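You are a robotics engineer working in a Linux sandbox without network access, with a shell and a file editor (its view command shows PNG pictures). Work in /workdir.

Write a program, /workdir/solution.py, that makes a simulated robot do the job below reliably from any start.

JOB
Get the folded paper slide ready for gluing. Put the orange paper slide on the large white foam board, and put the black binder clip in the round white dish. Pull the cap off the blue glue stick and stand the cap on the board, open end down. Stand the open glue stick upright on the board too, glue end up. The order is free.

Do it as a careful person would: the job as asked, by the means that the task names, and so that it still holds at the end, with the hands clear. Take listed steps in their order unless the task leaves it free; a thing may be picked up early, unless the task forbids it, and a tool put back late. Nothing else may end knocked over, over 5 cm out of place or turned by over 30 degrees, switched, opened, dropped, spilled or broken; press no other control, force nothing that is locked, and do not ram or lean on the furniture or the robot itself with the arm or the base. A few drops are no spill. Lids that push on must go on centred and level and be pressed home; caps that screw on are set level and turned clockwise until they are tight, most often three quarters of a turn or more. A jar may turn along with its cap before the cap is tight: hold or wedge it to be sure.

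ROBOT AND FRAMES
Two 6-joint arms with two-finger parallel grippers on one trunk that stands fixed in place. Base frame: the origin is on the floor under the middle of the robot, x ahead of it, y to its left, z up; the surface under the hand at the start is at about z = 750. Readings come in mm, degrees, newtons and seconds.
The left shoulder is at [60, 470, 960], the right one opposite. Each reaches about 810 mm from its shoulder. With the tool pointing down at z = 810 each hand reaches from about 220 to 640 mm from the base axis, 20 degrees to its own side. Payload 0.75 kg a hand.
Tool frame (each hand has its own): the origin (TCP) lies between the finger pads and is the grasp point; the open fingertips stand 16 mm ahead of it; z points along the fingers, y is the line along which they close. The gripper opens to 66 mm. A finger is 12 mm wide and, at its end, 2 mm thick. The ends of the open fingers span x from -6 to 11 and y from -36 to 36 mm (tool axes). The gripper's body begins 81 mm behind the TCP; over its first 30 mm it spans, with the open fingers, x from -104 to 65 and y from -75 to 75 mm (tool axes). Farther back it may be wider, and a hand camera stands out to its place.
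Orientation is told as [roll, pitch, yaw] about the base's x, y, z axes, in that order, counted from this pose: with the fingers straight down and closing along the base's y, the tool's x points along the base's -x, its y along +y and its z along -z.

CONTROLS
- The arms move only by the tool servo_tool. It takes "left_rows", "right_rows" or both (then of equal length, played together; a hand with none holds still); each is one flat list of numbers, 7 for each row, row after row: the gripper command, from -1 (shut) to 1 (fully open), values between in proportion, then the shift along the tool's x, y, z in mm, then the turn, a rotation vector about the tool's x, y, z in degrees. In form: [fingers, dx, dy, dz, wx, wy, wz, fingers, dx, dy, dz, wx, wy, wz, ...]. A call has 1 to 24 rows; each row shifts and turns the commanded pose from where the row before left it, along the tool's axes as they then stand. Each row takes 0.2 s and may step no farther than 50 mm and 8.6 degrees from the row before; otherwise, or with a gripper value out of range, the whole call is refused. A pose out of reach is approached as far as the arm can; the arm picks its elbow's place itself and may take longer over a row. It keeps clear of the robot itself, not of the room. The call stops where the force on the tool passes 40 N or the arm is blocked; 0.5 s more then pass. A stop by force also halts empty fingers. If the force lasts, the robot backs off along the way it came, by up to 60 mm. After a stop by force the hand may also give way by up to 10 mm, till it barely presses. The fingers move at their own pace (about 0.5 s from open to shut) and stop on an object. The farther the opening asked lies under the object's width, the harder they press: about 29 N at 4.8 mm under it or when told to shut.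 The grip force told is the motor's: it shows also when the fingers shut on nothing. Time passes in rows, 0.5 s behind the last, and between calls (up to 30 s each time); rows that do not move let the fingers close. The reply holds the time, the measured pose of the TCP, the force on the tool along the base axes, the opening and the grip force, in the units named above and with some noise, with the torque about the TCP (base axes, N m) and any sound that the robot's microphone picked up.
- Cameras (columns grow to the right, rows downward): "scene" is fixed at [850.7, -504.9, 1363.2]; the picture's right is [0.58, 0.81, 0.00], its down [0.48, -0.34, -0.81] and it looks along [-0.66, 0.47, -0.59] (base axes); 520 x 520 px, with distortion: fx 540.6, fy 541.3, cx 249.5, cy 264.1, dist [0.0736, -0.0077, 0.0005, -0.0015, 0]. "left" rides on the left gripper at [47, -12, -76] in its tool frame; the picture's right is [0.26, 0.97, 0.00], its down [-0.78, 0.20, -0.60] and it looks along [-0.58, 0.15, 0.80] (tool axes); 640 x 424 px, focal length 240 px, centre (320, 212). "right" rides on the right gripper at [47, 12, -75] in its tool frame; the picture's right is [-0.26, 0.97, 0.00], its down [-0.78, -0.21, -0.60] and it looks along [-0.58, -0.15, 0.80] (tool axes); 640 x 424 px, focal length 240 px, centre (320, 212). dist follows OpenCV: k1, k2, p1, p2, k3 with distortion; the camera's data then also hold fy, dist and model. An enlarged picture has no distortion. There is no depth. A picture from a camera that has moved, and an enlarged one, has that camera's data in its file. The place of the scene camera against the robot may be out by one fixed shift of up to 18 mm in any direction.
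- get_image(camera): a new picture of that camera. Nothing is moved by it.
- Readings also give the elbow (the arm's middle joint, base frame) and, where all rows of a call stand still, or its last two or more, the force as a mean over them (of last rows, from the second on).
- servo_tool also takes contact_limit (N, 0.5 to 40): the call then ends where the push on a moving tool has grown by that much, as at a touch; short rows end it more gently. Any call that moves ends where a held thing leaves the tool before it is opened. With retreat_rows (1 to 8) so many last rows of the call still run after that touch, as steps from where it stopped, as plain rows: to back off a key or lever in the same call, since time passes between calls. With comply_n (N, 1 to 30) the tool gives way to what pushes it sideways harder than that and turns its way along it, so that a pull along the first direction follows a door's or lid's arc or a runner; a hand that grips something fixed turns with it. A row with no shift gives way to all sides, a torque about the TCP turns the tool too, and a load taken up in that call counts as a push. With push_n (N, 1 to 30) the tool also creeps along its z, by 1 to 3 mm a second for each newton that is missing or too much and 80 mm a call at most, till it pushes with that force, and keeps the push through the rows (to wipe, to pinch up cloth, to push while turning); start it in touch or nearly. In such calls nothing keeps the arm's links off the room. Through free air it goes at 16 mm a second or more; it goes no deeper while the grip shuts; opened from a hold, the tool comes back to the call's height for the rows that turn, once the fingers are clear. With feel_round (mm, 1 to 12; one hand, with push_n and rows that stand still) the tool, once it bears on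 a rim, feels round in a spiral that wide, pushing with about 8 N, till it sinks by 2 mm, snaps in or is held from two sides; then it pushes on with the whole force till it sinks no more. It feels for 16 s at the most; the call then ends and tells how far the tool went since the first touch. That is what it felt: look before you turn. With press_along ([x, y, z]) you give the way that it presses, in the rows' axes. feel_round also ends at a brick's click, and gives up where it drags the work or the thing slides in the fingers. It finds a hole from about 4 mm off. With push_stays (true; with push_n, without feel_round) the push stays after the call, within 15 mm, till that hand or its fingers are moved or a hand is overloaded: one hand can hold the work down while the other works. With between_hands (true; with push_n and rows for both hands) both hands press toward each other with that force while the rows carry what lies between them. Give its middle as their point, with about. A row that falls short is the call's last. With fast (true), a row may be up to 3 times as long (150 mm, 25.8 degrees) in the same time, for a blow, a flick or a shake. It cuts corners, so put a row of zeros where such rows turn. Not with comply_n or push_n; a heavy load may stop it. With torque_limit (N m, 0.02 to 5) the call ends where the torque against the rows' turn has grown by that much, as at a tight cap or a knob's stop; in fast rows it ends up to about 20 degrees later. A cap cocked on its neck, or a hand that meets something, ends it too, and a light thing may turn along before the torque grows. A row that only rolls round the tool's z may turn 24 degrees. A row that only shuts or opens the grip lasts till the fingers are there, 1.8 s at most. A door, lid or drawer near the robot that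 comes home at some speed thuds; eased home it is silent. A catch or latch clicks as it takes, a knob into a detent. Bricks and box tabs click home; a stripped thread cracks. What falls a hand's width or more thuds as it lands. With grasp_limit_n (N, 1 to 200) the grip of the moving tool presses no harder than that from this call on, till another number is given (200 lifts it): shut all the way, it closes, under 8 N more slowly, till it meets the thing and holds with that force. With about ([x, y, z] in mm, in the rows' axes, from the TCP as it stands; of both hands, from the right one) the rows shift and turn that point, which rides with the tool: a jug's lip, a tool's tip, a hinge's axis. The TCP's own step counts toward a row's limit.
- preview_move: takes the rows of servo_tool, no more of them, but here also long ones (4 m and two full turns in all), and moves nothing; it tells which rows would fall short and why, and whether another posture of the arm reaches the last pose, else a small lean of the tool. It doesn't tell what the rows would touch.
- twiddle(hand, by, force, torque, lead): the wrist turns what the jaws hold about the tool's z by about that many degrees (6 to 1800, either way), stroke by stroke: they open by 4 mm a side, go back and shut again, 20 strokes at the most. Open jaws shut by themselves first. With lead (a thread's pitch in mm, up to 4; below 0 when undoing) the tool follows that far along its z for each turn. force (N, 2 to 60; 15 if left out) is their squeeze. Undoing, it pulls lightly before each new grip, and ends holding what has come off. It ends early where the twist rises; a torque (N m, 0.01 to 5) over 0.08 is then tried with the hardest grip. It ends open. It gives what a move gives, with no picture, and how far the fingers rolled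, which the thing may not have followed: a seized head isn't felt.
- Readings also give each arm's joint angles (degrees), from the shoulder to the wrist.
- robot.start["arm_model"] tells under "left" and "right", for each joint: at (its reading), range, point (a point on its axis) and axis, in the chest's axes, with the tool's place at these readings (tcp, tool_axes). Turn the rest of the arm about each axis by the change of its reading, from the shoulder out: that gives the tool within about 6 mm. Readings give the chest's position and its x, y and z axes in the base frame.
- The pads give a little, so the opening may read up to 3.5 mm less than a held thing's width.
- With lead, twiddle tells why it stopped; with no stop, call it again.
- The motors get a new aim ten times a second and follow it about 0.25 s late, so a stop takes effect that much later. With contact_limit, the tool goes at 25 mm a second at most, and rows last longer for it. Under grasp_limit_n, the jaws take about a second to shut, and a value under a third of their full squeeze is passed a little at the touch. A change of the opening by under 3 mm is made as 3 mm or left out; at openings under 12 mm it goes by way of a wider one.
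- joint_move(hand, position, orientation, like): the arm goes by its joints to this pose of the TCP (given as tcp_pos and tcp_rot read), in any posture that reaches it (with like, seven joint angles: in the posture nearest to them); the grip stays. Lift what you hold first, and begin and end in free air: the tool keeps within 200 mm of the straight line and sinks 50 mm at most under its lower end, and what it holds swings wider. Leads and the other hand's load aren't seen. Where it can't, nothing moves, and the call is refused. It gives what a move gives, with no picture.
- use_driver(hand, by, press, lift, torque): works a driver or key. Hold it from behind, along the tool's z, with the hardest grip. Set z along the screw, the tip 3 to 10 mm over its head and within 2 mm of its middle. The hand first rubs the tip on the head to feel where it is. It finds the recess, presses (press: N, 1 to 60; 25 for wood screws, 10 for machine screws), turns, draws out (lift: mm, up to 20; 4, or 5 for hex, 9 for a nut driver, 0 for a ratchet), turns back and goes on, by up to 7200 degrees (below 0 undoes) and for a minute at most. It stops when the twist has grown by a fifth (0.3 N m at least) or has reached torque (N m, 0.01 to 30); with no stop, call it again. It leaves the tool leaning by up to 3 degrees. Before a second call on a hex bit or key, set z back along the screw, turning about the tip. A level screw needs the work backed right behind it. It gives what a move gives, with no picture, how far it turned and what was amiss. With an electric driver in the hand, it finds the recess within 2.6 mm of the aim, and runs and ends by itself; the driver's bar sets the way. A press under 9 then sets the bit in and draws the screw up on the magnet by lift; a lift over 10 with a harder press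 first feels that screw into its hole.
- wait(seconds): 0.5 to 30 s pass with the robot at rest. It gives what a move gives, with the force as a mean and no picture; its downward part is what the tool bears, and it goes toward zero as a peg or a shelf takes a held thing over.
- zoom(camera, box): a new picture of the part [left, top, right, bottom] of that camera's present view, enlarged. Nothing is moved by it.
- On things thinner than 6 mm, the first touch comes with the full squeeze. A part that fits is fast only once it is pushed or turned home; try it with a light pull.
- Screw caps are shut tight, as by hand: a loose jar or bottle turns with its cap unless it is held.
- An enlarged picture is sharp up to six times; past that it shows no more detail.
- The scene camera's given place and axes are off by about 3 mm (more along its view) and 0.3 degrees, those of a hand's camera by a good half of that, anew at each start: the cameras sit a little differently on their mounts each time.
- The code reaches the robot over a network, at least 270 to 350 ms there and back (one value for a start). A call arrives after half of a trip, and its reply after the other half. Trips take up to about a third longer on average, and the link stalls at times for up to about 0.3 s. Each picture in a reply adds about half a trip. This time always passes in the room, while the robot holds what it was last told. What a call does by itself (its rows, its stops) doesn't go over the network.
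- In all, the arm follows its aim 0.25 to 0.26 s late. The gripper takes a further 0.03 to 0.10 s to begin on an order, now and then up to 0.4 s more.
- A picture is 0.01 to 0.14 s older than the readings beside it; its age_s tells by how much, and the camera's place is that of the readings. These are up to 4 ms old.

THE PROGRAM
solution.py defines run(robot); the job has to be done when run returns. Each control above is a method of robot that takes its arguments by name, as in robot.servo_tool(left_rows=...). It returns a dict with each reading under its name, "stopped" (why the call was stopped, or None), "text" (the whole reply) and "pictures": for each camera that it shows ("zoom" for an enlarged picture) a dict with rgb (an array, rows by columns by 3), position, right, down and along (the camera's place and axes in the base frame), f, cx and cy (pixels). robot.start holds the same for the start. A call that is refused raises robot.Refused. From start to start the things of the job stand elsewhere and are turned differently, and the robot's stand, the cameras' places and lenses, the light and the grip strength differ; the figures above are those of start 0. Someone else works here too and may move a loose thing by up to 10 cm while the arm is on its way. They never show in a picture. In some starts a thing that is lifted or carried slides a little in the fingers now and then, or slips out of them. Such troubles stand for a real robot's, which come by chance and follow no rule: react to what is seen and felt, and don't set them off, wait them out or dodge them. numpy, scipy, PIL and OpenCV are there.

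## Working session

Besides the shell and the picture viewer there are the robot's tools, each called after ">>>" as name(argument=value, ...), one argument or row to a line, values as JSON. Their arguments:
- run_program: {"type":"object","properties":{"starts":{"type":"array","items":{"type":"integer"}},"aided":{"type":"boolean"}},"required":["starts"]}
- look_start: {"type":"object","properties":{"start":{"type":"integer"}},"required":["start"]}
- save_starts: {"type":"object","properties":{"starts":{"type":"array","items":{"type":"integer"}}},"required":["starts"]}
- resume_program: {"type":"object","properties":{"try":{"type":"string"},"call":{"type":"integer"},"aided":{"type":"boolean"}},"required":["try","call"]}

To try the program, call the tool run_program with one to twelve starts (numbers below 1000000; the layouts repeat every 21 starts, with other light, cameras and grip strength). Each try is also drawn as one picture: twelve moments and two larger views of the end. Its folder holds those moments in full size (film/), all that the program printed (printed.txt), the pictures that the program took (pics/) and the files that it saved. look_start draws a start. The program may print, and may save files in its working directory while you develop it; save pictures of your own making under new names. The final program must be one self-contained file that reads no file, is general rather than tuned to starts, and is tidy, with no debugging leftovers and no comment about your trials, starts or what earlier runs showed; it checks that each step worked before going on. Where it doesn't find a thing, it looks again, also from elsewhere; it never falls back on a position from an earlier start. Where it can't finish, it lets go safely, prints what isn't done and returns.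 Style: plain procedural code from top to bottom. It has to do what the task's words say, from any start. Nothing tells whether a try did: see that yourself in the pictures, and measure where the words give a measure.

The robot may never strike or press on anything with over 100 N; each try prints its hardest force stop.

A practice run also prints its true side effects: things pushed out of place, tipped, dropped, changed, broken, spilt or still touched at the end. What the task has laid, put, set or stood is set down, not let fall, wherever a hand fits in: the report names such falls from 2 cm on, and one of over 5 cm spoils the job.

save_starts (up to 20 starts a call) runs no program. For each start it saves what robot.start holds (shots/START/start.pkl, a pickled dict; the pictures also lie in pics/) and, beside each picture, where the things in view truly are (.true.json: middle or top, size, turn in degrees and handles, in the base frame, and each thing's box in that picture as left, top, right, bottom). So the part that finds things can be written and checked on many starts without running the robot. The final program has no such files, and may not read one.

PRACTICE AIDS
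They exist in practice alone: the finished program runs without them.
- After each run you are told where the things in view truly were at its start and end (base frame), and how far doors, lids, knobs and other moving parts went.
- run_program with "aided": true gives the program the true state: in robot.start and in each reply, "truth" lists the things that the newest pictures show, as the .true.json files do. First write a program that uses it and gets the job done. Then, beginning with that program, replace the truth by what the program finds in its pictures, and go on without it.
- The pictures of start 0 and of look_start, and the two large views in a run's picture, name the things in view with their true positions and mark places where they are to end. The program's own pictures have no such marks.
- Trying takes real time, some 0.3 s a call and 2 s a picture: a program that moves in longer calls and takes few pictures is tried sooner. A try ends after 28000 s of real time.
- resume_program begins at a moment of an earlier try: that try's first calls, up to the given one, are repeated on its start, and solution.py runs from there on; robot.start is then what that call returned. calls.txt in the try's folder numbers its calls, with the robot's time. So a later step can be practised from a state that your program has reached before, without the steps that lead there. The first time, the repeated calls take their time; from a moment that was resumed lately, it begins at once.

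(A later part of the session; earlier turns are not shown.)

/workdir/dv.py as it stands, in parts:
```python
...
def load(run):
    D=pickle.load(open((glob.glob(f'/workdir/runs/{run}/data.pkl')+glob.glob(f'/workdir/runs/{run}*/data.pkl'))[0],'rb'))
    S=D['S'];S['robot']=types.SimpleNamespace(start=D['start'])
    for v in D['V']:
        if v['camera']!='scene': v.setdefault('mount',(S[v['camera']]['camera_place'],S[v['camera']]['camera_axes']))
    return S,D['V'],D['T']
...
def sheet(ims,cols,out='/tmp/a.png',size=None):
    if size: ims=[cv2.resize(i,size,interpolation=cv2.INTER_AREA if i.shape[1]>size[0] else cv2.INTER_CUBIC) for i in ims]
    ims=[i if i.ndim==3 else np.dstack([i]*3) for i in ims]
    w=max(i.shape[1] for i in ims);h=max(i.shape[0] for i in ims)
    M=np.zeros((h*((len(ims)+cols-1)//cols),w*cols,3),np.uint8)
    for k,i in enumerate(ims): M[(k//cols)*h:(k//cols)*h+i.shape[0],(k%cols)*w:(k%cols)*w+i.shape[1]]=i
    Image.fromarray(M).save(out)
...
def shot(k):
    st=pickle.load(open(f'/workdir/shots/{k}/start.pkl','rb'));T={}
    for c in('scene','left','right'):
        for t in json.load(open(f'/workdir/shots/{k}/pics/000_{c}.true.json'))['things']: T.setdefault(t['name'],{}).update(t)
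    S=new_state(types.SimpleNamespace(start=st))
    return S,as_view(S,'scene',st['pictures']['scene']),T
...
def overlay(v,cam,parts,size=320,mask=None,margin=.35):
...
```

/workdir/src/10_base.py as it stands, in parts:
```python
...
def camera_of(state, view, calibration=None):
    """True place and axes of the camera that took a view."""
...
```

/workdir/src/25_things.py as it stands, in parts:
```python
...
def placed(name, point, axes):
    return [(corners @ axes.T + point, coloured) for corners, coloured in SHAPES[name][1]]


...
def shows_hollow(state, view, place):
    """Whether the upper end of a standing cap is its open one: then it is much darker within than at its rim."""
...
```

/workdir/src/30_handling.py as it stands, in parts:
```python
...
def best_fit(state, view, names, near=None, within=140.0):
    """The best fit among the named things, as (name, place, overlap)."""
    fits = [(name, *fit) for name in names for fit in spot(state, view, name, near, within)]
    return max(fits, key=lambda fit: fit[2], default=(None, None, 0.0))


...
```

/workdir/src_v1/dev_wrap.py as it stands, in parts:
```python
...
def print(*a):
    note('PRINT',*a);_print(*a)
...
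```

```bash
cd /workdir && cat src/30_handling.py
```

```text
# ---------------------------------------------------------------- room to move

def between(a, b, count):
    return np.linspace(np.array(a, float), np.array(b, float), count)


def hand_cloud(opening):
    """Points on the outside of a hand, in tool axes."""
    blades = finger_parts(opening)[:2]
    edges = [between(blade[a], blade[b], 12) for blade in blades for a, b in ((0, 3), (0, 4), (1, 2), (1, 5))]
    rail = [between((x, -75, z), (x, 75, z), 9) for x in (-30, 30) for z in (-81, -110)]
    cameras = [between((-104, y, z), (65, y, z), 10) for y in (-32, 0, 32) for z in (-81, -110)]
    return np.vstack(edges + rail + cameras + finger_parts(opening)[2:])


def room_round(state, points, skip=()):
    """How far these points keep from the robot's plinth and from the known things, but for those to skip."""
    room = np.maximum(points[:, 0] - PLINTH[0], points[:, 2] - PLINTH[1]).min()
    for name, place in state["places"].items():
        if name != "board" and name not in skip:
            corners = corners_of(name, *place)
            outline = corners[cv2.convexHull(np.float32(corners[:, :2]), returnPoints=False)[:, 0], :2]
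            room = min(room, np.maximum(outside_by(outline, points[:, :2]), points[:, 2] - corners[:, 2].max()).min())
    return room


def hand_fits(state, hand, tcp, axes, opening, skip, room=4.0):
    """Whether a hand reaches a pose, has room there and can draw back from it."""
    cloud = hand_cloud(opening) @ axes.T + tcp
    if cloud[cloud @ axes[:, 2] < tcp @ axes[:, 2] - 40, 2].min() < TABLE + 10:
        return False
    if any(np.linalg.norm(tcp - (HAND_LENGTH + back) * axes[:, 2] - state[hand]["shoulder"]) > REACH for back in (0, 60)):
        return False
    if any(room_round(state, cloud - back * axes[:, 2], skip) < room for back in (0, 30, 60, 100)):
        return False
    far = tcp - LOOK_BACK * axes[:, 2]
    return all(posture_for(state, hand, point, axes) is not None for point in (tcp, far, at_height(far, max(far[2], CLEAR))))


def park(state, hand):
    point = np.array([280.0, np.sign(state[hand]["shoulder"][1]) * 440, 1000])
    if np.linalg.norm(pose_of(state, hand)[0] - point) > 20:
        travel(state, hand, point, attitude(-point[1] / 44))


def other(hand):
    return HANDS[hand == "left"]


# ---------------------------------------------------------------- finding

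def look_at(state, point, distance=150.0, tilts=(0, 15, 30)):
    """A view of a place past all known things, from the nearer hand if that gets there; or None."""
    ways = []
    for hand, tilt, swerve in itertools.product(HANDS, tilts, range(-90, 91, 30)):
        shoulder = state[hand]["shoulder"]
        axes = attitude(heading_of(point - shoulder) + swerve, tilt)
        tcp = at_height(point, TABLE + 25) + axes @ [28, 0, -distance]
        sight = between(at_height(point, TABLE + 10), tcp + axes @ state[hand]["camera_place"], 20)
        hidden = room_round(state, sight, ["dish"] if in_dish(state, point) else []) < 12
        ways.append((100 * hidden + 40 * tilts.index(tilt) + abs(swerve) / 4 + apart(point, shoulder) / 5, hand, tcp, axes))
    for _, hand, tcp, axes in sorted(ways, key=lambda way: way[0]):
        if room_round(state, hand_cloud(WIDE) @ axes.T + tcp) > 30 and posture_for(state, hand, tcp, axes) is not None:
            park(state, other(hand))
            travel(state, hand, tcp, axes)
            if state[hand]["opening"] < WIDE and state[hand]["held"] is None:
                grip(state, hand, WIDE)
            return look(state, hand)
    return None


def best_fit(state, view, names, near=None, within=140.0):
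    """The best fit among the named things, as (name, place, overlap)."""
    fits = [(name, *fit) for name in names for fit in spot(state, view, name, near, within)]
    return max(fits, key=lambda fit: fit[2], default=(None, None, 0.0))


def confirm(state, names, point):
    """Look at a place from close by. Notes and returns the name of the thing that is there, or None."""
    for _ in range(3):
        view = look_at(state, point, 220.0 if "board" in names else 150.0, (35, 20, 0) if names[0] in ROUND else (0, 15, 30))
        name, place, overlap = (None, None, 0.0) if view is None else best_fit(state, view, names, point)
        note(names, point, name, place, overlap)
        if overlap < 0.55:
            return None
        seen_from, point = point, middle_of(name, place)
        if apart(point, seen_from) < 35:
            break
    if overlap < 0.68:
        return None
    note_place(state, view, name, place)
    return name


def hints(state, names):
    """Places where a thing may be, each view being taken only when those before it gave nothing."""
    for hand in HANDS:
        park(state, hand)
    for point in [None] + [np.array([x, y, TABLE]) for y in (0, 220, -220, -400) for x in (340, 540)]:
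        view = snap(state, "scene") if point is None else look_at(state, point, 240.0)
        fits = [(name, *fit) for name in names for fit in spot(state, view, name)] if view is not None else []
        for name, place, overlap in sorted(fits, key=lambda fit: -fit[2])[:3]:
            if overlap > 0.5:
                yield middle_of(name, place)


def find(state, *names):
    """Find a thing, in one of its forms, where it was last seen or else anywhere. Returns the form's name or None."""
    last = [middle_of(name, state["places"].pop(name)) for name in names if name in state["places"]]
    last += [state["lost"].pop(name) for name in names if name in state["lost"]]
    for point in itertools.chain(last, hints(state, names)):
        name = confirm(state, names, point)
        if name is not None:
            return name
    print("the %s is not to be found" % names[0])
    return None


# ---------------------------------------------------------------- taking and setting down

def grips_on(state, name):
    """Ways to take a thing where it is, as (cost, TCP, tool axes)."""
    point, axes = state["places"][name]
    if name == "slide":
        yaw = heading_of(axes[:, 0])
        ways = [(abs(along - 6) + tilt / 2 + abs(lean - 30) / 2, (along, side * 16.3, 13.6 + 0.16 * along), 15.5,
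                 attitude(yaw + flip, tilt, -side * lean * (-1 if flip else 1)))
                for along in (6, -8, 20, -22) for side in (-1, 1) for flip in (0, 180) for tilt in (0, 15, 30)
                for lean in (30, 15)]
    elif name == "clip":
        yaw = heading_of(axes[:, 0])
        ways = [(tilt ** 2 / 100 + skew ** 2 / 12 + abs(lean) * 2, (2, 0, 5), 14, attitude(yaw + flip + skew, tilt, lean))
                for flip in (0, 180) for tilt in (0, 10, 20, 30, 40, 50, -15) for skew in (0, -10, 10, -18, 18, -26, 26)
                for lean in (0, -8, 8)]
    elif lies((point, axes)):
        ways = [(abs(tilt + 35) / 2, (0, 0, LYING_GRIP[name]), PAD[2], attitude(heading_of(axes[:, 2]) + flip, tilt))
                for flip in (0, 180) for tilt in (-35, -30, 0, 20, 40)]
    elif stands((point, axes)):
        ways = [((45 - tilt) / 2, (0, 0, GRIP_HEIGHT[name]), PAD[2], attitude(heading, tilt))
                for heading in range(-180, 180, 15) for tilt in (45, 30, 15, 0)]
    else:
        ways = [(0, (0, 0, 10), PAD[2], attitude(heading, tilt)) for heading in range(-180, 180, 15) for tilt in (55, -35)]
    grips = []
    for cost, hold, depth, tool in ways:
        tcp = point + axes @ hold - tool @ [PAD[0], 0, depth]
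        tips = np.vstack([blade[:2] for blade in finger_parts(WIDTH[name])[:2]]) @ tool.T + tcp
        grips.append((cost, tcp + max(0.0, ground_at(state, name, point) + 1.5 - tips[:, 2].min()) * UP, tool))
    return grips


def in_tool(place, tcp, axes):
    return axes.T @ (place[0] - tcp), axes.T @ place[1]


def release_pose(state, name, held, axes, goal):
    """The tool pose nearest to these axes that rests a held thing at the goal. Into the dish the fingers go straight."""
    point, into_dish = goal[0], name == "clip" and in_dish(state, goal[0])
    axes = swing(-axes[:, 2] if into_dish else axes @ held[1][:, 2], goal[1][:, 2]) @ axes
    corners = corners_of(name, axes @ held[0], axes @ held[1])
    middle = axes[:, 0] if into_dish else axes @ held[0] if name in ROUND else (corners.min(0) + corners.max(0)) / 2
    return at_height(point - middle, ground_at(state, name, point) - corners[:, 2].min()), axes


def carry_path(state, hand, name, held, start, end, q):
    """Joint postures that carry a thing from one tool pose to above another, low but clear of all; or None."""
    cloud = np.vstack([hand_cloud(WIDTH[name]), corners_of(name, *held)])
    spin = turn_between(start[1], end[1])
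    count = int(max(apart(start[0], end[0]) / 12, np.linalg.norm(spin) / 4)) + 1
    poses, heights = [], []
    for share in np.arange(count + 1) / count:
        tcp, axes = start[0] + share * (end[0] - start[0]), turn(share * spin) @ start[1]
        points = cloud @ axes.T + at_height(tcp, 0)
        z = TABLE + 5 + CARRY_HEIGHT[name] - points[:, 2].min()
        while room_round(state, points + z * UP, [name]) < min(10, 3 + apart(tcp, start[0]), 3 + apart(tcp, end[0])):
            z += 4
        poses.append((tcp, axes))
        heights.append(z)
    heights = np.maximum(heights, [start[0][2]] + [0] * count)
    heights = [max(z - 8 * max(0, abs(i - k) - 1) for k, z in enumerate(heights)) for i in range(count + 1)]
    rise = [(at_height(start[0], z), start[1]) for z in np.arange(start[0][2] + 4, heights[0], 6)]
    path, arm = [], state[hand]
    for tcp, axes in rise + [(at_height(tcp, z), axes) for (tcp, axes), z in zip(poses, heights)]:
        q = inverse(arm, tcp, axes, q, error_of(state, hand))
        if q is None or q[4] < 8 or np.any(q < arm["range"][:, 0] + 3) or np.any(q > arm["range"][:, 1] - 3):
            return None
        path.append(q)
    return path


def good_end(state, hand, name, held, tcp, axes, point):
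    """Whether a thing that is let go near a point at this tool pose has room, and is on the board wholly or not at all."""
    corners = corners_of(name, tcp + axes @ held[0], axes @ held[1])
    skip = [name, "dish"] if name == "clip" and in_dish(state, point) else [name]
    clear = on_board(state, corners, 12) or not any(on_board(state, corner, -10) for corner in corners[::5])
    return (clear and room_round(state, corners, skip) > 18 and (name == "slide" or abs(axes[2, 1]) < 0.3)
            and hand_fits(state, hand, tcp, axes, OPENING[name], skip))


def pull_poses(state, point):
    """Tool poses at which the right hand holds the tube of a stick that stands here and the left its cap, or None."""
    for heading in (90, 75, 60, 105, 45):
        poses = {}
        for hand, axes, height in (("right", attitude(heading, 57), 33), ("left", attitude(-90, 45), GRIP_HEIGHT["shut stick"])):
            tcp = at_height(point, ground_at(state, "shut stick", point) + height) - axes @ PAD
            if hand_fits(state, hand, tcp, axes, OPENING["shut stick"], ["shut stick"]):
                poses[hand] = tcp, axes
        if len(poses) == 2:
            return poses
    return None


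def goals_for(state, name):
    """The places where a thing may end, the best first. The shut stick goes only where both hands can open it."""
    support, spots = DESTINATION[name]
    if support not in state["places"]:
        return []
    point, axes = state["places"][support]
    axes = turn([0, 0, wrap(heading_of(axes[:, 0]), 180)])
    points = [point + axes @ [x, y, 0] for x, y in spots]
    return [(point, STANDING) for point in points if name != "shut stick" or pull_poses(state, point)]


def stopovers(state, name):
    """Places on the table that both hands reach, away from where the thing is."""
    points = sorted((np.array([x, y, TABLE]) for x in (340, 390, 440) for y in (-80, -40, 0, 40)),
                    key=lambda point: apart(point, (390, -20)))
    return [(point, STANDING) for point in points if apart(point, state["places"][name][0]) > 30]


def lying_places(state, name):
    """Places where a round thing can be laid so that a hand can then stand it up."""
    points = [state["places"][name][0]] + [point for point, _ in stopovers(state, name)[::4]]
    places = [(at_height(point, ground_at(state, name, point) + 10.5), turn([0, 0, yaw]) @ LYING)
              for point in points for yaw in range(0, 360, 30)] if name in ROUND else []
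    goals = goals_for(state, name)[:3] + stopovers(state, name)[:3]
    able = [bool(plan_grip(dict(state, places={**state["places"], name: place}), name, goals)) for place in places]
    return [place for i, place in enumerate(places) if all(able[i - i % 12 + (i + side) % 12] for side in (-1, 0, 1))]


def plan_carry(state, hand, name, held, start, q, goals):
    """The first goal that a held thing can be carried to from a tool pose, as (goal, tool axes, path); or None."""
    for goal, spin in itertools.product(goals, sorted(range(-180, 180, 20), key=abs)):
        end = release_pose(state, name, held, turn([0, 0, spin]) @ start[1], goal)
        path = good_end(state, hand, name, held, *end, goal[0]) and carry_path(state, hand, name, held, start, end, q)
        if path:
            return goal, end[1], path
    return None


def plan_grip(state, name, goals):
    """The easiest grip with which a thing can be taken to one of the goals, as (hand, TCP, tool axes); or None."""
    ways, grips = [], grips_on(state, name) if goals else []
    for hand, (cost, tcp, axes) in itertools.product(HANDS, grips):
        shoulder = state[hand]["shoulder"]
        twist = abs(wrap(heading_of(np.cross(axes[:, 1], UP)) + np.sign(shoulder[1]) * 60))
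        ways.append((cost + twist / 8 + max(apart(tcp, shoulder), apart(goals[0][0], shoulder)) / 10, hand, tcp, axes))
    fitting = (way[1:] for way in sorted(ways, key=lambda way: way[0]) if hand_fits(state, *way[1:], OPENING[name], [name]))
    for hand, tcp, axes in itertools.islice(fitting, 40):
        held = in_tool(state["places"][name], tcp, axes)
        if plan_carry(state, hand, name, held, (tcp, axes), posture_for(state, hand, tcp, axes), goals):
            return hand, tcp, axes
    return None


def take(state, hand, name, tcp, axes, force=200.0):
    """Close in on a thing, measuring its place on the way, and grip it."""
    for back in (LOOK_BACK, 45.0, 0.0):
        if back == LOOK_BACK:
            travel(state, hand, tcp - back * axes[:, 2], axes)
            grip(state, hand, WIDE)
        else:
            line(state, hand, tcp - back * axes[:, 2], axes, step=12)
        settle(state, hand, tcp - back * axes[:, 2], axes, within=1.0 if back == 0 else 2.5)
        if back == 0:
            break
        before = state["places"][name]
        view = look(state, hand)
        place, overlap = refit(state, view, name)
        if overlap < 0.75:
            place, overlap = max([(place, overlap)] + spot(state, view, name, before[0]), key=lambda fit: fit[1])
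        note(hand, back, name, place, overlap)
        if overlap < 0.6:
            raise Failed("the %s is no longer where it was" % name)
        note_place(state, view, name, place)
        moved = middle_of(name, place) - middle_of(name, before)
        if np.linalg.norm(moved) > 15 or state["places"][name][1][:, 2] @ before[1][:, 2] < 0.9:
            raise Failed("the %s has been moved" % name)
        tcp, axes = regrip(state, name, before, tcp, axes)
        if back < LOOK_BACK:
            grip(state, hand, OPENING[name])
    opening = grip(state, hand, 0, force)
    note("gripped", opening, pose_of(state, hand)[0] - tcp)
    if abs(opening - WIDTH[name]) > 4.5:
        raise Failed("the fingers did not close on the %s" % name)
    held = in_tool(state["places"][name], tcp if name in ROUND else pose_of(state, hand)[0], axes)
    state[hand]["held"] = name, held


def regrip(state, name, before, tcp, axes):
    """A tool pose that was meant for a thing's earlier place, moved along to its present one."""
    place = state["places"][name]
    axis = 2 if lies(place) else 0
    spin = turn([0, 0, wrap(heading_of(place[1][:, axis]) - heading_of(before[1][:, axis]), 180)])
    return middle_of(name, place) + spin @ (tcp - middle_of(name, before)), spin @ axes


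def check_hold(state, hand):
    """Make sure that the thing is still in the fingers, and note how it sits there. Returns the hand's view."""
    name, held = state[hand]["held"]
    view = snap(state, hand)
    if abs(state["now"][hand + "_opening"] - WIDTH[name]) > 4.5 or (name == "slide" and share_shown(state, view) < 0.5):
        lose(state, hand)
    if name in ROUND:
        place, overlap = fit_held(state, view)
        note("held", name, place[0] - held[0], turn_between(held[1], place[1]), overlap)
        if overlap > 0.7:
            state[hand]["held"] = name, place
    return view


def goal_stays(state, view, name, goal):
    """Whether the dish or the board still shows where the goal is."""
    if name == "clip" and in_dish(state, goal):
        place, score = spot_dish(state, view, goal, 12)
        note("dish", place, score)
        return score > 0.4 and apart(place[0], goal) < 6
    if name == "clip" or not on_board(state, goal):
        return True
    ring = np.array([at_height(goal, TABLE + 5) + 22 * level(angle) for angle in range(0, 360, 10)])
    bare = share_of(view, camera_of(state, view), colours_of(view)["wood"], ring)
    note("bare", bare)
    return bare < 0.35


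def follow_goal(state, hand, view, support):
    """Find the dish or the board after it has been moved, if need be by lifting the hand with its load."""
    print("the %s has been moved" % support)
    near = state["places"][support][0]
    _, place, overlap = max((best_fit(state, each, [support], near) for each in (view, snap(state, "scene"))),
                            key=lambda fit: fit[2])
    note("moved", support, place, overlap)
    if overlap > 0.68:
        state["places"][support] = place
    else:
        line(state, hand, at_height(pose_of(state, hand)[0], CLEAR + 50))
        find(state, support)


def open_and_leave(state, hand):
    """Open the fingers, note where the thing is left, and draw the hand back."""
    arm = state[hand]
    tcp, axes = pose_of(state, hand)
    if arm["held"] is not None:
        name, (point, turned) = arm["held"]
        state["places"][name], arm["held"] = (tcp + axes @ point, axes @ turned), None
        if name == "cap":
            state["cap_axis"] = axes @ turned[:, 2]
        grip(state, hand, WIDTH[name] + 8 if in_dish(state, tcp) else OPENING[name])
    elif arm["opening"] == 0:
        grip(state, hand, state["now"][hand + "_opening"] + 12)
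    if tcp[2] < CLEAR - 10:
        line(state, hand, tcp - 30 * axes[:, 2] + 3 * UP, axes, step=6, learn=False)
        line(state, hand, tcp - LOOK_BACK * axes[:, 2], axes)


def carry(state, hand, fallbacks):
    """Carry the held thing to above a goal of its own, or else of these. Returns that goal and the tool's axes."""
    for _ in range(3):
        park(state, other(hand))
        name, held = state[hand]["held"]
        plan = plan_carry(state, hand, name, held, pose_of(state, hand), state[hand]["q"], goals_for(state, name) + fallbacks)
        if plan is None:
            break
        goal, axes, path = plan
        note("carry", name, goal, axes[:, 2])
        follow(state, hand, path[:4])
        check_hold(state, hand)
        follow(state, hand, path[3:])
        view = check_hold(state, hand)
        if goal_stays(state, view, name, goal[0]):
            return goal, axes
        follow_goal(state, hand, view, DESTINATION[name][0])
    raise Failed("there is no way to carry the %s" % name)


def set_down(state, hand, fallbacks):
    """Carry the held thing to a goal, rest it there and let go."""
    goal, axes = carry(state, hand, fallbacks)
    name, held = state[hand]["held"]
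    tcp, axes = release_pose(state, name, held, axes, goal)
    settle(state, hand, at_height(tcp, pose_of(state, hand)[0][2]), axes, within=2.0)
    line(state, hand, tcp + 8 * UP, axes, step=8)
    check_hold(state, hand)
    tcp, axes = release_pose(state, name, state[hand]["held"][1], axes, goal)
    settle(state, hand, tcp + 6 * UP, axes, within=2.0)
    line(state, hand, tcp + (1.5 if in_dish(state, goal[0]) else -1.5) * UP, axes, step=3, learn=False)
    note("down", pose_of(state, hand)[0] - tcp)
    check_hold(state, hand)
    open_and_leave(state, hand)
    state["laid"].add(name)


def move(state, name):
    """Set a thing down where it is to end or, where no hand can do that, where the next grip will be better."""
    for places in (goals_for, stopovers, lying_places):
        goals = places(state, name)
        plan = plan_grip(state, name, goals)
        if plan is not None:
            break
    else:
        raise Failed("no hand can get at the %s" % name)
    hand, tcp, axes = plan
    note("plan", name, hand, tcp, axes[:, 2], places.__name__)
    fallbacks = stopovers(state, name) if places is goals_for else goals
    park(state, other(hand))
    take(state, hand, name, tcp, axes)
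    state["laid"].discard(name)
    set_down(state, hand, fallbacks)
```

```bash
cd /workdir && cat src/40_job.py src/dev_wrap.py build.sh dv.py lg.py show.py; ls runs | tail -30
```

```text
# ---------------------------------------------------------------- the job

def pull_apart(state):
    """Load the hands against each other, up and down, until the cap comes off. Tells whether it did."""
    rest = {hand: state[hand]["aim"].copy() for hand in HANDS}
    per_newton = {hand: np.degrees(side * chain(state[hand], state[hand]["q"])[2][2] / 1000 / STIFFNESS)
                  for hand, side in zip(HANDS, (1, -1))}

    def spread():
        return pose_of(state, "left")[0][2] - pose_of(state, "right")[0][2]

    before, load = spread(), {}
    for force in range(6, 60, 3):
        load.update({hand: force for hand in HANDS if hand == "left" or spread() - before < 3})
        if not send(state, {hand: [rest[hand] + load[hand] * per_newton[hand]] * 2 for hand in HANDS}):
            break
        note(force, spread() - before, *[state["now"][hand + "_contact_force"] for hand in HANDS])
        if spread() - before > 15:
            break
    off = spread() - before > 15
    send(state, {hand: [rest[hand]] * 3 for hand in (("right",) if off else HANDS)})
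    return off


def uncap(state, poses):
    """Hold the stick down with the right hand, pull the cap off with the left and stand it on the board."""
    park(state, "left")
    before = state["places"]["shut stick"]
    take(state, "right", "shut stick", *poses["right"])
    take(state, "left", "shut stick", *regrip(state, "shut stick", before, *poses["left"]))
    if not pull_apart(state):
        raise Failed("the cap did not come off")
    _, (point, axes) = state["left"]["held"]
    state["left"]["held"] = "cap", (point + 60 * axes[:, 2], axes)
    state["right"]["held"] = "open stick", state["right"]["held"][1]
    state["places"]["open stick"] = state["places"].pop("shut stick")
    if "shut stick" in state["laid"]:
        state["laid"].add("open stick")
    line(state, "left", pose_of(state, "left")[0] + 10 * UP, step=8)
    check_hold(state, "left")
    open_and_leave(state, "right")
    set_down(state, "left", stopovers(state, "open stick"))


def is_in_place(state, name):
    """Whether a thing is where it is to end; on the board it has to have been set down."""
    place = state["places"][name]
    if name == "clip":
        return in_dish(state, place[0])
    return name in state["laid"] and stands(place) and on_board(state, corners_of(name, *place), 3)


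def see_to(state, *names):
    """Look at a thing, which has one of these forms, and take the next step with it. Tells whether none is left."""
    survey(state)
    name = find(state, DESTINATION[names[0]][0]) and find(state, *names)
    if name is None:
        return False
    place = state["places"][name]
    if name == "shut stick":
        ready = stands(place) and (is_in_place(state, name) or not goals_for(state, name))
        poses = ready and pull_poses(state, place[0])
        if poses:
            uncap(state, poses)
            return False
    elif is_in_place(state, name):
        return True
    move(state, name)
    return False


def survey(state):
    """With the hands out of the way, note where the larger things are, as far as they are new or have moved."""
    for hand in HANDS:
        park(state, hand)
    view = snap(state, "scene")
    for name in ("board", "dish", "slide", "clip") + (() if "open stick" in state["places"] else ("shut stick",)):
        known = middle_of(name, state["places"][name]) if name in state["places"] else None
        fits = [(place, overlap) for place, overlap in spot(state, view, name, known) if overlap > 0.65]
        if fits and (known is None or all(apart(middle_of(name, place), known) > 15 for place, _ in fits)):
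            note("survey", name, *fits[0])
            state["places"][name] = max(fits, key=lambda fit: fit[1] + 0.1 * stands(fit[0]))[0]


def get_ready(state):
    """Map the table and calibrate both arms on it."""
    map_table(state)
    for hand in HANDS:
        views = [as_view(state, hand, state["robot"].start["pictures"][hand])]
        park(state, hand)
        views.append(snap(state, hand))
        fit_fingers(state, hand, views)
        for view in views:
            calibrate(state, view)


def let_go(state):
    """Rest whatever the hands hold, open them and draw them back."""
    for hand in HANDS:
        if state[hand]["held"] is not None:
            name, held = state[hand]["held"]
            tcp, axes = pose_of(state, hand)
            corners = corners_of(name, tcp + axes @ held[0], axes @ held[1])
            drop = corners[:, 2].min() - ground_at(state, name, corners.mean(0))
            if drop > 3 and abs(state["now"][hand + "_opening"] - WIDTH[name]) < 4.5:
                line(state, hand, tcp - drop * UP, axes, step=6, learn=False)
        open_and_leave(state, hand)


def attempt(state, step, *arguments):
    """Take a step. Where it goes wrong, say so and let go. Returns what the step returns, else None."""
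    for action, given in ((step, arguments), (let_go, ()), (let_go, ())):
        try:
            return action(state, *given)
        except (Failed, state["robot"].Refused) as trouble:
            print(trouble)
    return None


def finish(state, part):
    """Work at one part of the job for as long as it has tries left. Tells whether it is done."""
    while state["tries"][part] > 0 and (PARTS[part] != ("cap",) or "open stick" in state["places"]):
        if attempt(state, see_to, *PARTS[part]):
            return True
        state["tries"][part] -= 1
    return False


def run(robot):
    state = new_state(robot)
    STATE.append(state)
    attempt(state, get_ready)
    tries = undone = None
    while tries != state["tries"]:      # until a whole round finds nothing more to do
        tries = dict(state["tries"])
        undone = [part for part in PARTS if not finish(state, part)]
    for hand in HANDS:
        attempt(state, park, hand)
    print("not done: " + "; ".join(undone) if undone else "all done")


import pickle,traceback
STATE=[];VIEWS=[];LOG=[]
def note(*a):
    def f(x):
        if isinstance(x,tuple) and len(x)==2 and isinstance(x[0],np.ndarray): return '%s y%.0f up%.1f'%(np.round(x[0],1),heading_of(x[1][:,0] if x[1][2,2]>.5 else x[1][:,2]),x[1][2,2])
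        if isinstance(x,np.ndarray): return str(np.round(x,1 if abs(x).max()>1 else 2))
        return '%.2f'%x if isinstance(x,float) else str(x)
    LOG.append('%.0f v%d '%(STATE[0]['now']['clock'],len(VIEWS)-1)+' '.join(f(x) for x in a))
_print=print
def print(*a):
    note('PRINT',*a);_print(*a)
_snap=snap
def snap(state,camera):
    v=_snap(state,camera);VIEWS.append(v);v['cal']=state['calibration'];v['places']=dict(state['places']);v['held']=state[camera]['held'] if camera!='scene' else None;return v
_look=look
def look(state,hand):
    v=_look(state,hand);v['cal']=state['calibration']
    if not v['matched']: note('unmatched')
    return v
_run=run
def run(robot):
    np.set_printoptions(suppress=True,linewidth=200)
    try: _run(robot)
    finally:
        open('log.txt','w').write('\n'.join(LOG)+'\n')
        pickle.dump(dict(V=[{k:x for k,x in v.items() if k!='colours'} for v in VIEWS],T={},start=dict(robot.start),S={k:v for k,v in STATE[0].items() if k!='robot'}),open('data.pkl','wb'))
#!/bin/bash
cat src/[0-9]*.py ${1:+src/$1} > solution.py
import glob,pickle,types,time,sys
from PIL import Image
for f in sorted(glob.glob('/workdir/src/[0-9]*.py')): exec(compile(open(f).read(),f,'exec'))
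np.set_printoptions(precision=2,suppress=True,linewidth=220)
def load(run):
    D=pickle.load(open((glob.glob(f'/workdir/runs/{run}/data.pkl')+glob.glob(f'/workdir/runs/{run}*/data.pkl'))[0],'rb'))
    S=D['S'];S['robot']=types.SimpleNamespace(start=D['start'])
    for v in D['V']:
        if v['camera']!='scene': v.setdefault('mount',(S[v['camera']]['camera_place'],S[v['camera']]['camera_axes']))
    return S,D['V'],D['T']
def reset(S):
    S['calibration']=np.zeros(38);S['covariance']=np.diag(CALIBRATION_SPREAD**2)
def sheet(ims,cols,out='/tmp/a.png',size=None):
    if size: ims=[cv2.resize(i,size,interpolation=cv2.INTER_AREA if i.shape[1]>size[0] else cv2.INTER_CUBIC) for i in ims]
    ims=[i if i.ndim==3 else np.dstack([i]*3) for i in ims]
    w=max(i.shape[1] for i in ims);h=max(i.shape[0] for i in ims)
    M=np.zeros((h*((len(ims)+cols-1)//cols),w*cols,3),np.uint8)
    for k,i in enumerate(ims): M[(k//cols)*h:(k//cols)*h+i.shape[0],(k%cols)*w:(k%cols)*w+i.shape[1]]=i
    Image.fromarray(M).save(out)
import json
def shot(k):
    st=pickle.load(open(f'/workdir/shots/{k}/start.pkl','rb'));T={}
    for c in('scene','left','right'):
        for t in json.load(open(f'/workdir/shots/{k}/pics/000_{c}.true.json'))['things']: T.setdefault(t['name'],{}).update(t)
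    S=new_state(types.SimpleNamespace(start=st))
    return S,as_view(S,'scene',st['pictures']['scene']),T
RUNS=['007_start1','007_start3','007_start9','007_start13','007_start14','007_start16']
def overlay(v,cam,parts,size=320,mask=None,margin=.35):
    px=project(v,cam,np.vstack([p for p,c in parts]));lo,hi=px.min(0),px.max(0);c=(lo+hi)/2;k=size/((hi-lo).max()*(1+margin))
    M=np.array([[k,0,size/2-k*c[0]],[0,k,size/2-k*c[1]]])
    im=cv2.warpAffine(v['rgb'],M,(size,size),flags=cv2.INTER_CUBIC)
    if mask is not None:
        m=cv2.warpAffine(mask.astype(np.uint8)*255,M,(size,size),flags=cv2.INTER_LINEAR)>127
        im[cv2.morphologyEx(m.astype(np.uint8),cv2.MORPH_GRADIENT,np.ones((2,2)))>0]=(255,255,0)
    for p,col in parts: cv2.polylines(im,[np.int32((hull_of(v,cam,p)@M[:,:2].T+M[:,2])*8)],True,(255,0,0) if col else (0,255,0),1,cv2.LINE_AA,3)
    return im
import re,sys,glob,numpy as np
for f in sorted(sum((glob.glob('runs/%s*/log.txt'%a) for a in sys.argv[1:]),[])):
    out=[]
    for l in open(f):
        l=l.strip()
        m=re.match(r'\d+ v\d+ held (.*?) \[(.*?)\] \[(.*?)\] (.*)',l)
        if m and (np.linalg.norm(np.array(m[2].split(),float))>2.2 or abs(np.array(m[3].split(),float)).max()>3): out.append(l)
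        m=re.match(r'\d+ v\d+ (gripped \S+|down) \[(.*?)\]',l)
        if m and np.linalg.norm(np.array(m[2].split(),float))>3.6: out.append(l)
        m=re.match(r"\d+ v\d+ (\(.*?\)) \[.*?\] .* ([\d.]+)$",l)
        if m and float(m[2])<0.72 and 'clip' not in m[1]: out.append(l)
        m=re.match(r"\d+ v\d+ (left|right) .* ([\d.]+)$",l)
        if m and float(m[2])<0.78: out.append(l)
        m=re.match(r"\d+ v\d+ share (.*)",l)
        if m and float(m[1])<0.68: out.append(l)
        m=re.match(r"\d+ v\d+ bare (.*)",l)
        if m and float(m[1])>0.2: out.append(l)
        if ' survey ' in l and int(l.split()[0])>30 and 'clip' not in l: out.append(l)
        if 'PRINT' in l and 'all done' not in l and 'clip is not to be' not in l: out.append(l)
    print(f[5:-8],*[o[:120] for o in out[:12]],sep='\n   ')
import sys
exec(open('dv.py').read())
S,V,T=load(sys.argv[1]);ims=[]
for i in sys.argv[2].split(','):
    v=V[int(i)];im=v['rgb'].copy()
    if v['camera']!='scene': im=im[:330,70:570].copy()
    cv2.putText(im,i,(5,20),0,.7,(255,0,0),2);ims.append(im)
sheet(ims,int(sys.argv[3]) if len(sys.argv)>3 else 4,size=(450,297))
002_start0
003_start0
004_start0
005_start1
006_start0
007_start1
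007_start13
007_start14
007_start16
007_start3
007_start9
008_start0
009_start0
010_start0
011_start0
012_start0
013_start1
013_start2
013_start3
013_start4
013_start5
013_start6
014_start1
014_start10
014_start13
014_start14
014_start6
014_start7
014_start8
014_start9
```

```bash
cd /workdir && cat > /tmp/h1.py <<'EOF'
exec(open('dv.py').read())
out=[]
note=lambda *a:out.append(a)
import re,os
ims=[]
for run in sorted(glob.glob('runs/01[234]_*')):
    r=os.path.basename(run)
    S,V,T=load(r)
    for l in open(run+'/log.txt'):
        m=re.match(r"\d+ v(\d+) \('cap',\)",l)
        if m:
            v=V[int(m[1])]
            S['calibration']=v['cal'];S['places']=dict(v['places'])
            pt=np.array(re.findall(r'\[(.*?)\]',l)[0].split(),float)
            name,place,ov=best_fit(S,v,('cap',),pt)
            h=shows_hollow(S,v,place)
            print(r,m[1],round(ov,2),h,np.round(out[-1][1:],2))
            ims.append(overlay(v,camera_of(S,v),placed('cap',*place),size=200,margin=.8))
sheet(ims[:32],8)
EOF
python3 /tmp/h1.py
```

```text
012_start0 30 0.86 True [-0.08 -0.45]
012_start0 60 0.85 True [-0.1  -0.44]
013_start1 28 0.93 False [-0.36 -0.38]
013_start1 72 0.93 False [-0.38 -0.38]
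013_start2 28 0.79 True [-0.06 -0.38]
013_start2 174 0.81 True [ 0.02 -0.4 ]
013_start3 29 0.88 False [-0.16 -0.32]
013_start3 181 0.89 False [-0.15 -0.32]
013_start4 28 0.9 False [-0.44 -0.49]
013_start4 58 0.9 False [-0.46 -0.49]
013_start5 28 0.89 True [-0.01 -0.39]
013_start5 69 0.88 True [-0.02 -0.39]
013_start6 28 0.87 True [-0.09 -0.41]
013_start6 161 0.86 True [-0.09 -0.41]
014_start1 28 0.94 False [-0.34 -0.38]
014_start1 58 0.93 False [-0.36 -0.38]
014_start10 31 0.88 True [-0.24 -0.49]
014_start10 62 0.88 False [-0.35 -0.48]
014_start13 30 0.92 True [-0.17 -0.45]
014_start13 69 0.92 True [-0.22 -0.46]
014_start14 28 0.87 True [-0.07 -0.46]
014_start14 69 0.87 True [-0.05 -0.48]
014_start6 28 0.87 False [-0.27 -0.41]
014_start6 159 0.87 False [-0.31 -0.42]
014_start7 28 0.88 True [-0.18 -0.44]
014_start7 174 0.88 True [-0.18 -0.43]
014_start8 28 0.91 False [-0.43 -0.45]
014_start8 58 0.91 False [-0.43 -0.45]
014_start9 29 0.89 False [-0.34 -0.44]
014_start9 68 0.89 False [-0.33 -0.45]
```

View /tmp/a.png

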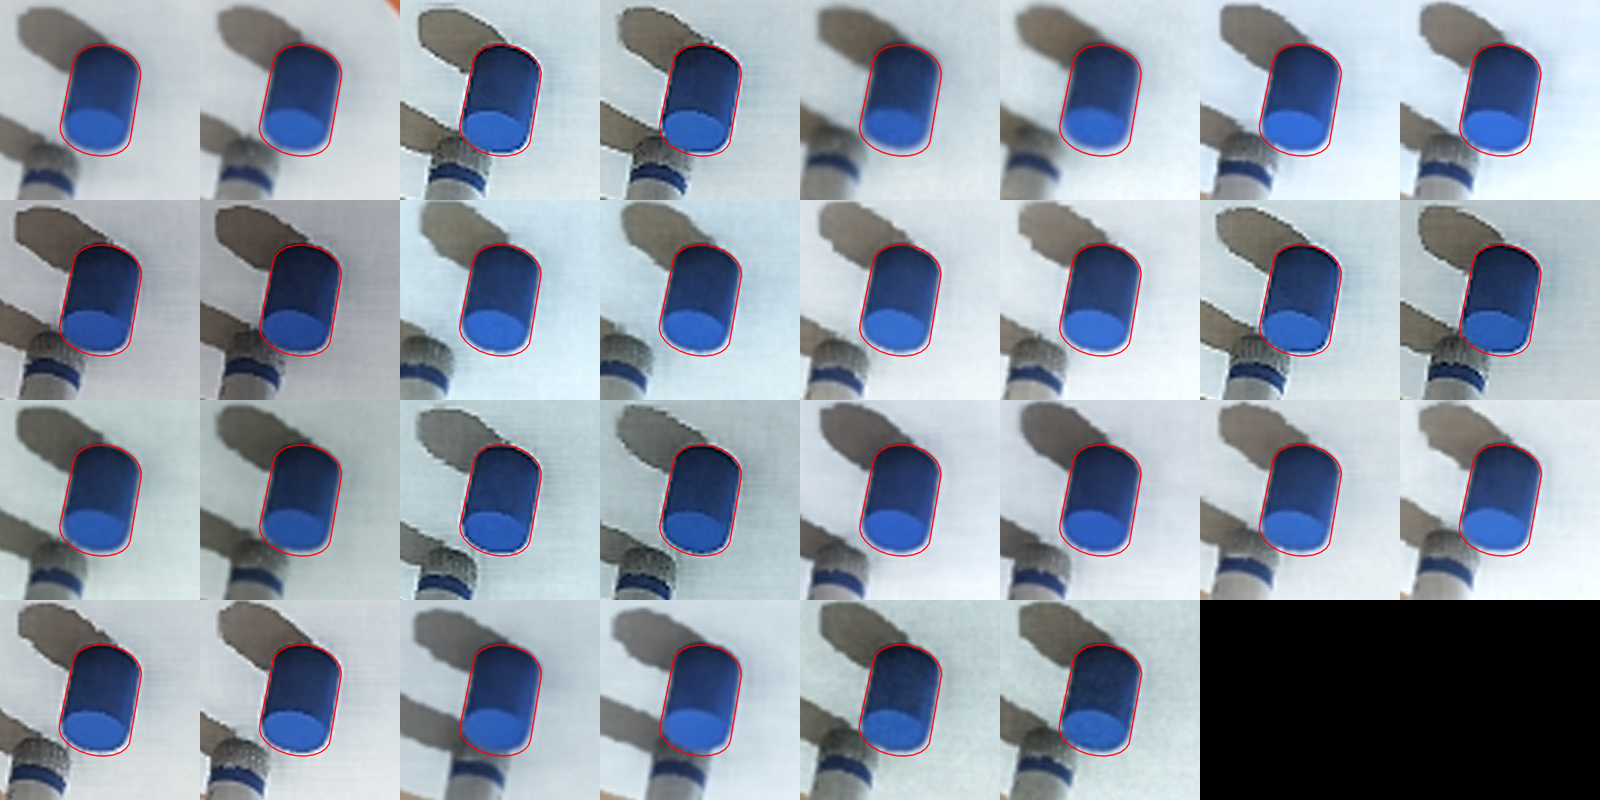

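```bash
cd /workdir && cat > /tmp/lay.py <<'EOF'
exec(open('dv.py').read())
import os
for k in sorted(map(int,os.listdir('shots'))):
    S,v,T=shot(k)
    print(k,{n[:12]:np.round((t.get('middle') or t.get('top'))[:2]).astype(int).tolist() for n,t in T.items()})
print(T)
EOF
python3 /tmp/lay.py | cut -c1-900
```

```text
Traceback (most recent call last):
  File "/tmp/lay.py", line 5, in <module>
    print(k,{n[:12]:np.round((t.get('middle') or t.get('top'))[:2]).astype(int).tolist() for n,t in T.items()})
                             ~~~~~~~~~~~~~~~~~~~~~~~~~~~~~~~~~^^^^
TypeError: 'NoneType' object is not subscriptable
```

```bash
cd /workdir && cat shots/3/pics/000_scene.true.json | head -c 1800; ls shots
```

```text
{"time_s": 0.0, "things": [{"name": "paper slide", "centre": [506.0, 113.0, 761.0], "corners": [[561.0, 105.0, 757.0], [450.0, 158.0, 758.0], [435.0, 123.0, 758.0], [550.0, 79.0, 757.0]], "top_z": 776.0, "own_corners": [[450.0, 158.0, 758.0], [435.0, 123.0, 758.0], [544.0, 82.0, 750.0], [555.0, 107.0, 750.0]], "lies_open": 0.75, "box": [112, 205, 157, 271]}, {"name": "foam base board", "top": [320.0, 250.0, 755.0], "size": [230.0, 160.0], "yaw": -90.0}, {"name": "binder clip", "centre": [504.0, 51.0, 758.0], "size": [19.0, 32.0, 13.0], "yaw": 115.0, "tilt": 0, "foot_top_z": [751.0, 764.0], "box": [151, 211, 173, 222]}, {"name": "ramekin", "centre": [426.0, -148.0, 773.0], "size": [90.0, 88.0, 46.0], "yaw": 105.0, "tilt": 0, "foot_top_z": [750.0, 796.0], "box": [250, 138, 303, 193]}, {"name": "glue stick", "centre": [380.0, 20.0, 791.0], "size": [20.0, 20.0, 58.0], "yaw": -90.0, "tilt": 0, "foot_top_z": [762.0, 820.0], "box": [220, 223, 235, 246]}, {"name": "glue stick cap", "centre": [380.0, 20.0, 822.0], "size": [21.0, 21.0, 23.0], "yaw": -90.0, "tilt":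 0, "foot_top_z": [810.0, 833.0], "box": [220, 206, 234, 226]}, {"name": "foam base board", "centre": [320.0, 250.0, 752.0], "size": [240.0, 170.0, 5.0], "yaw": -90.0, "tilt": 0, "foot_top_z": [750.0, 755.0], "box": [62, 277, 248, 469]}, {"name": "blue glue stick knob", "centre": [380.0, 20.0, 756.0], "handles": [[380.0, 20.0, 756.0]], "moves": "turns", "axis": [0.0, 0.0, 1.0], "pivot": [380.0, 20.0, 750.0], "now": -0.0, "shut_open": [0.0, 720.0], "box": [221, 241, 235, 250]}, {"name": "paper pool", "centre": [619.0, 335.0, 767.0], "size": [173.0, 143.0, 34.0], "yaw": -80.0, "tilt": 0, "foot_top_z": [750.0, 784.0]}, {"name": "black binder clip upper wire", "centre": [501.0, 57.0, 766.0], "handles": [[498.0, 64.0, 773.0]]0
1
10
11
12
13
14
15
16
17
18
19
2
3
4
5
6
7
8
9
```

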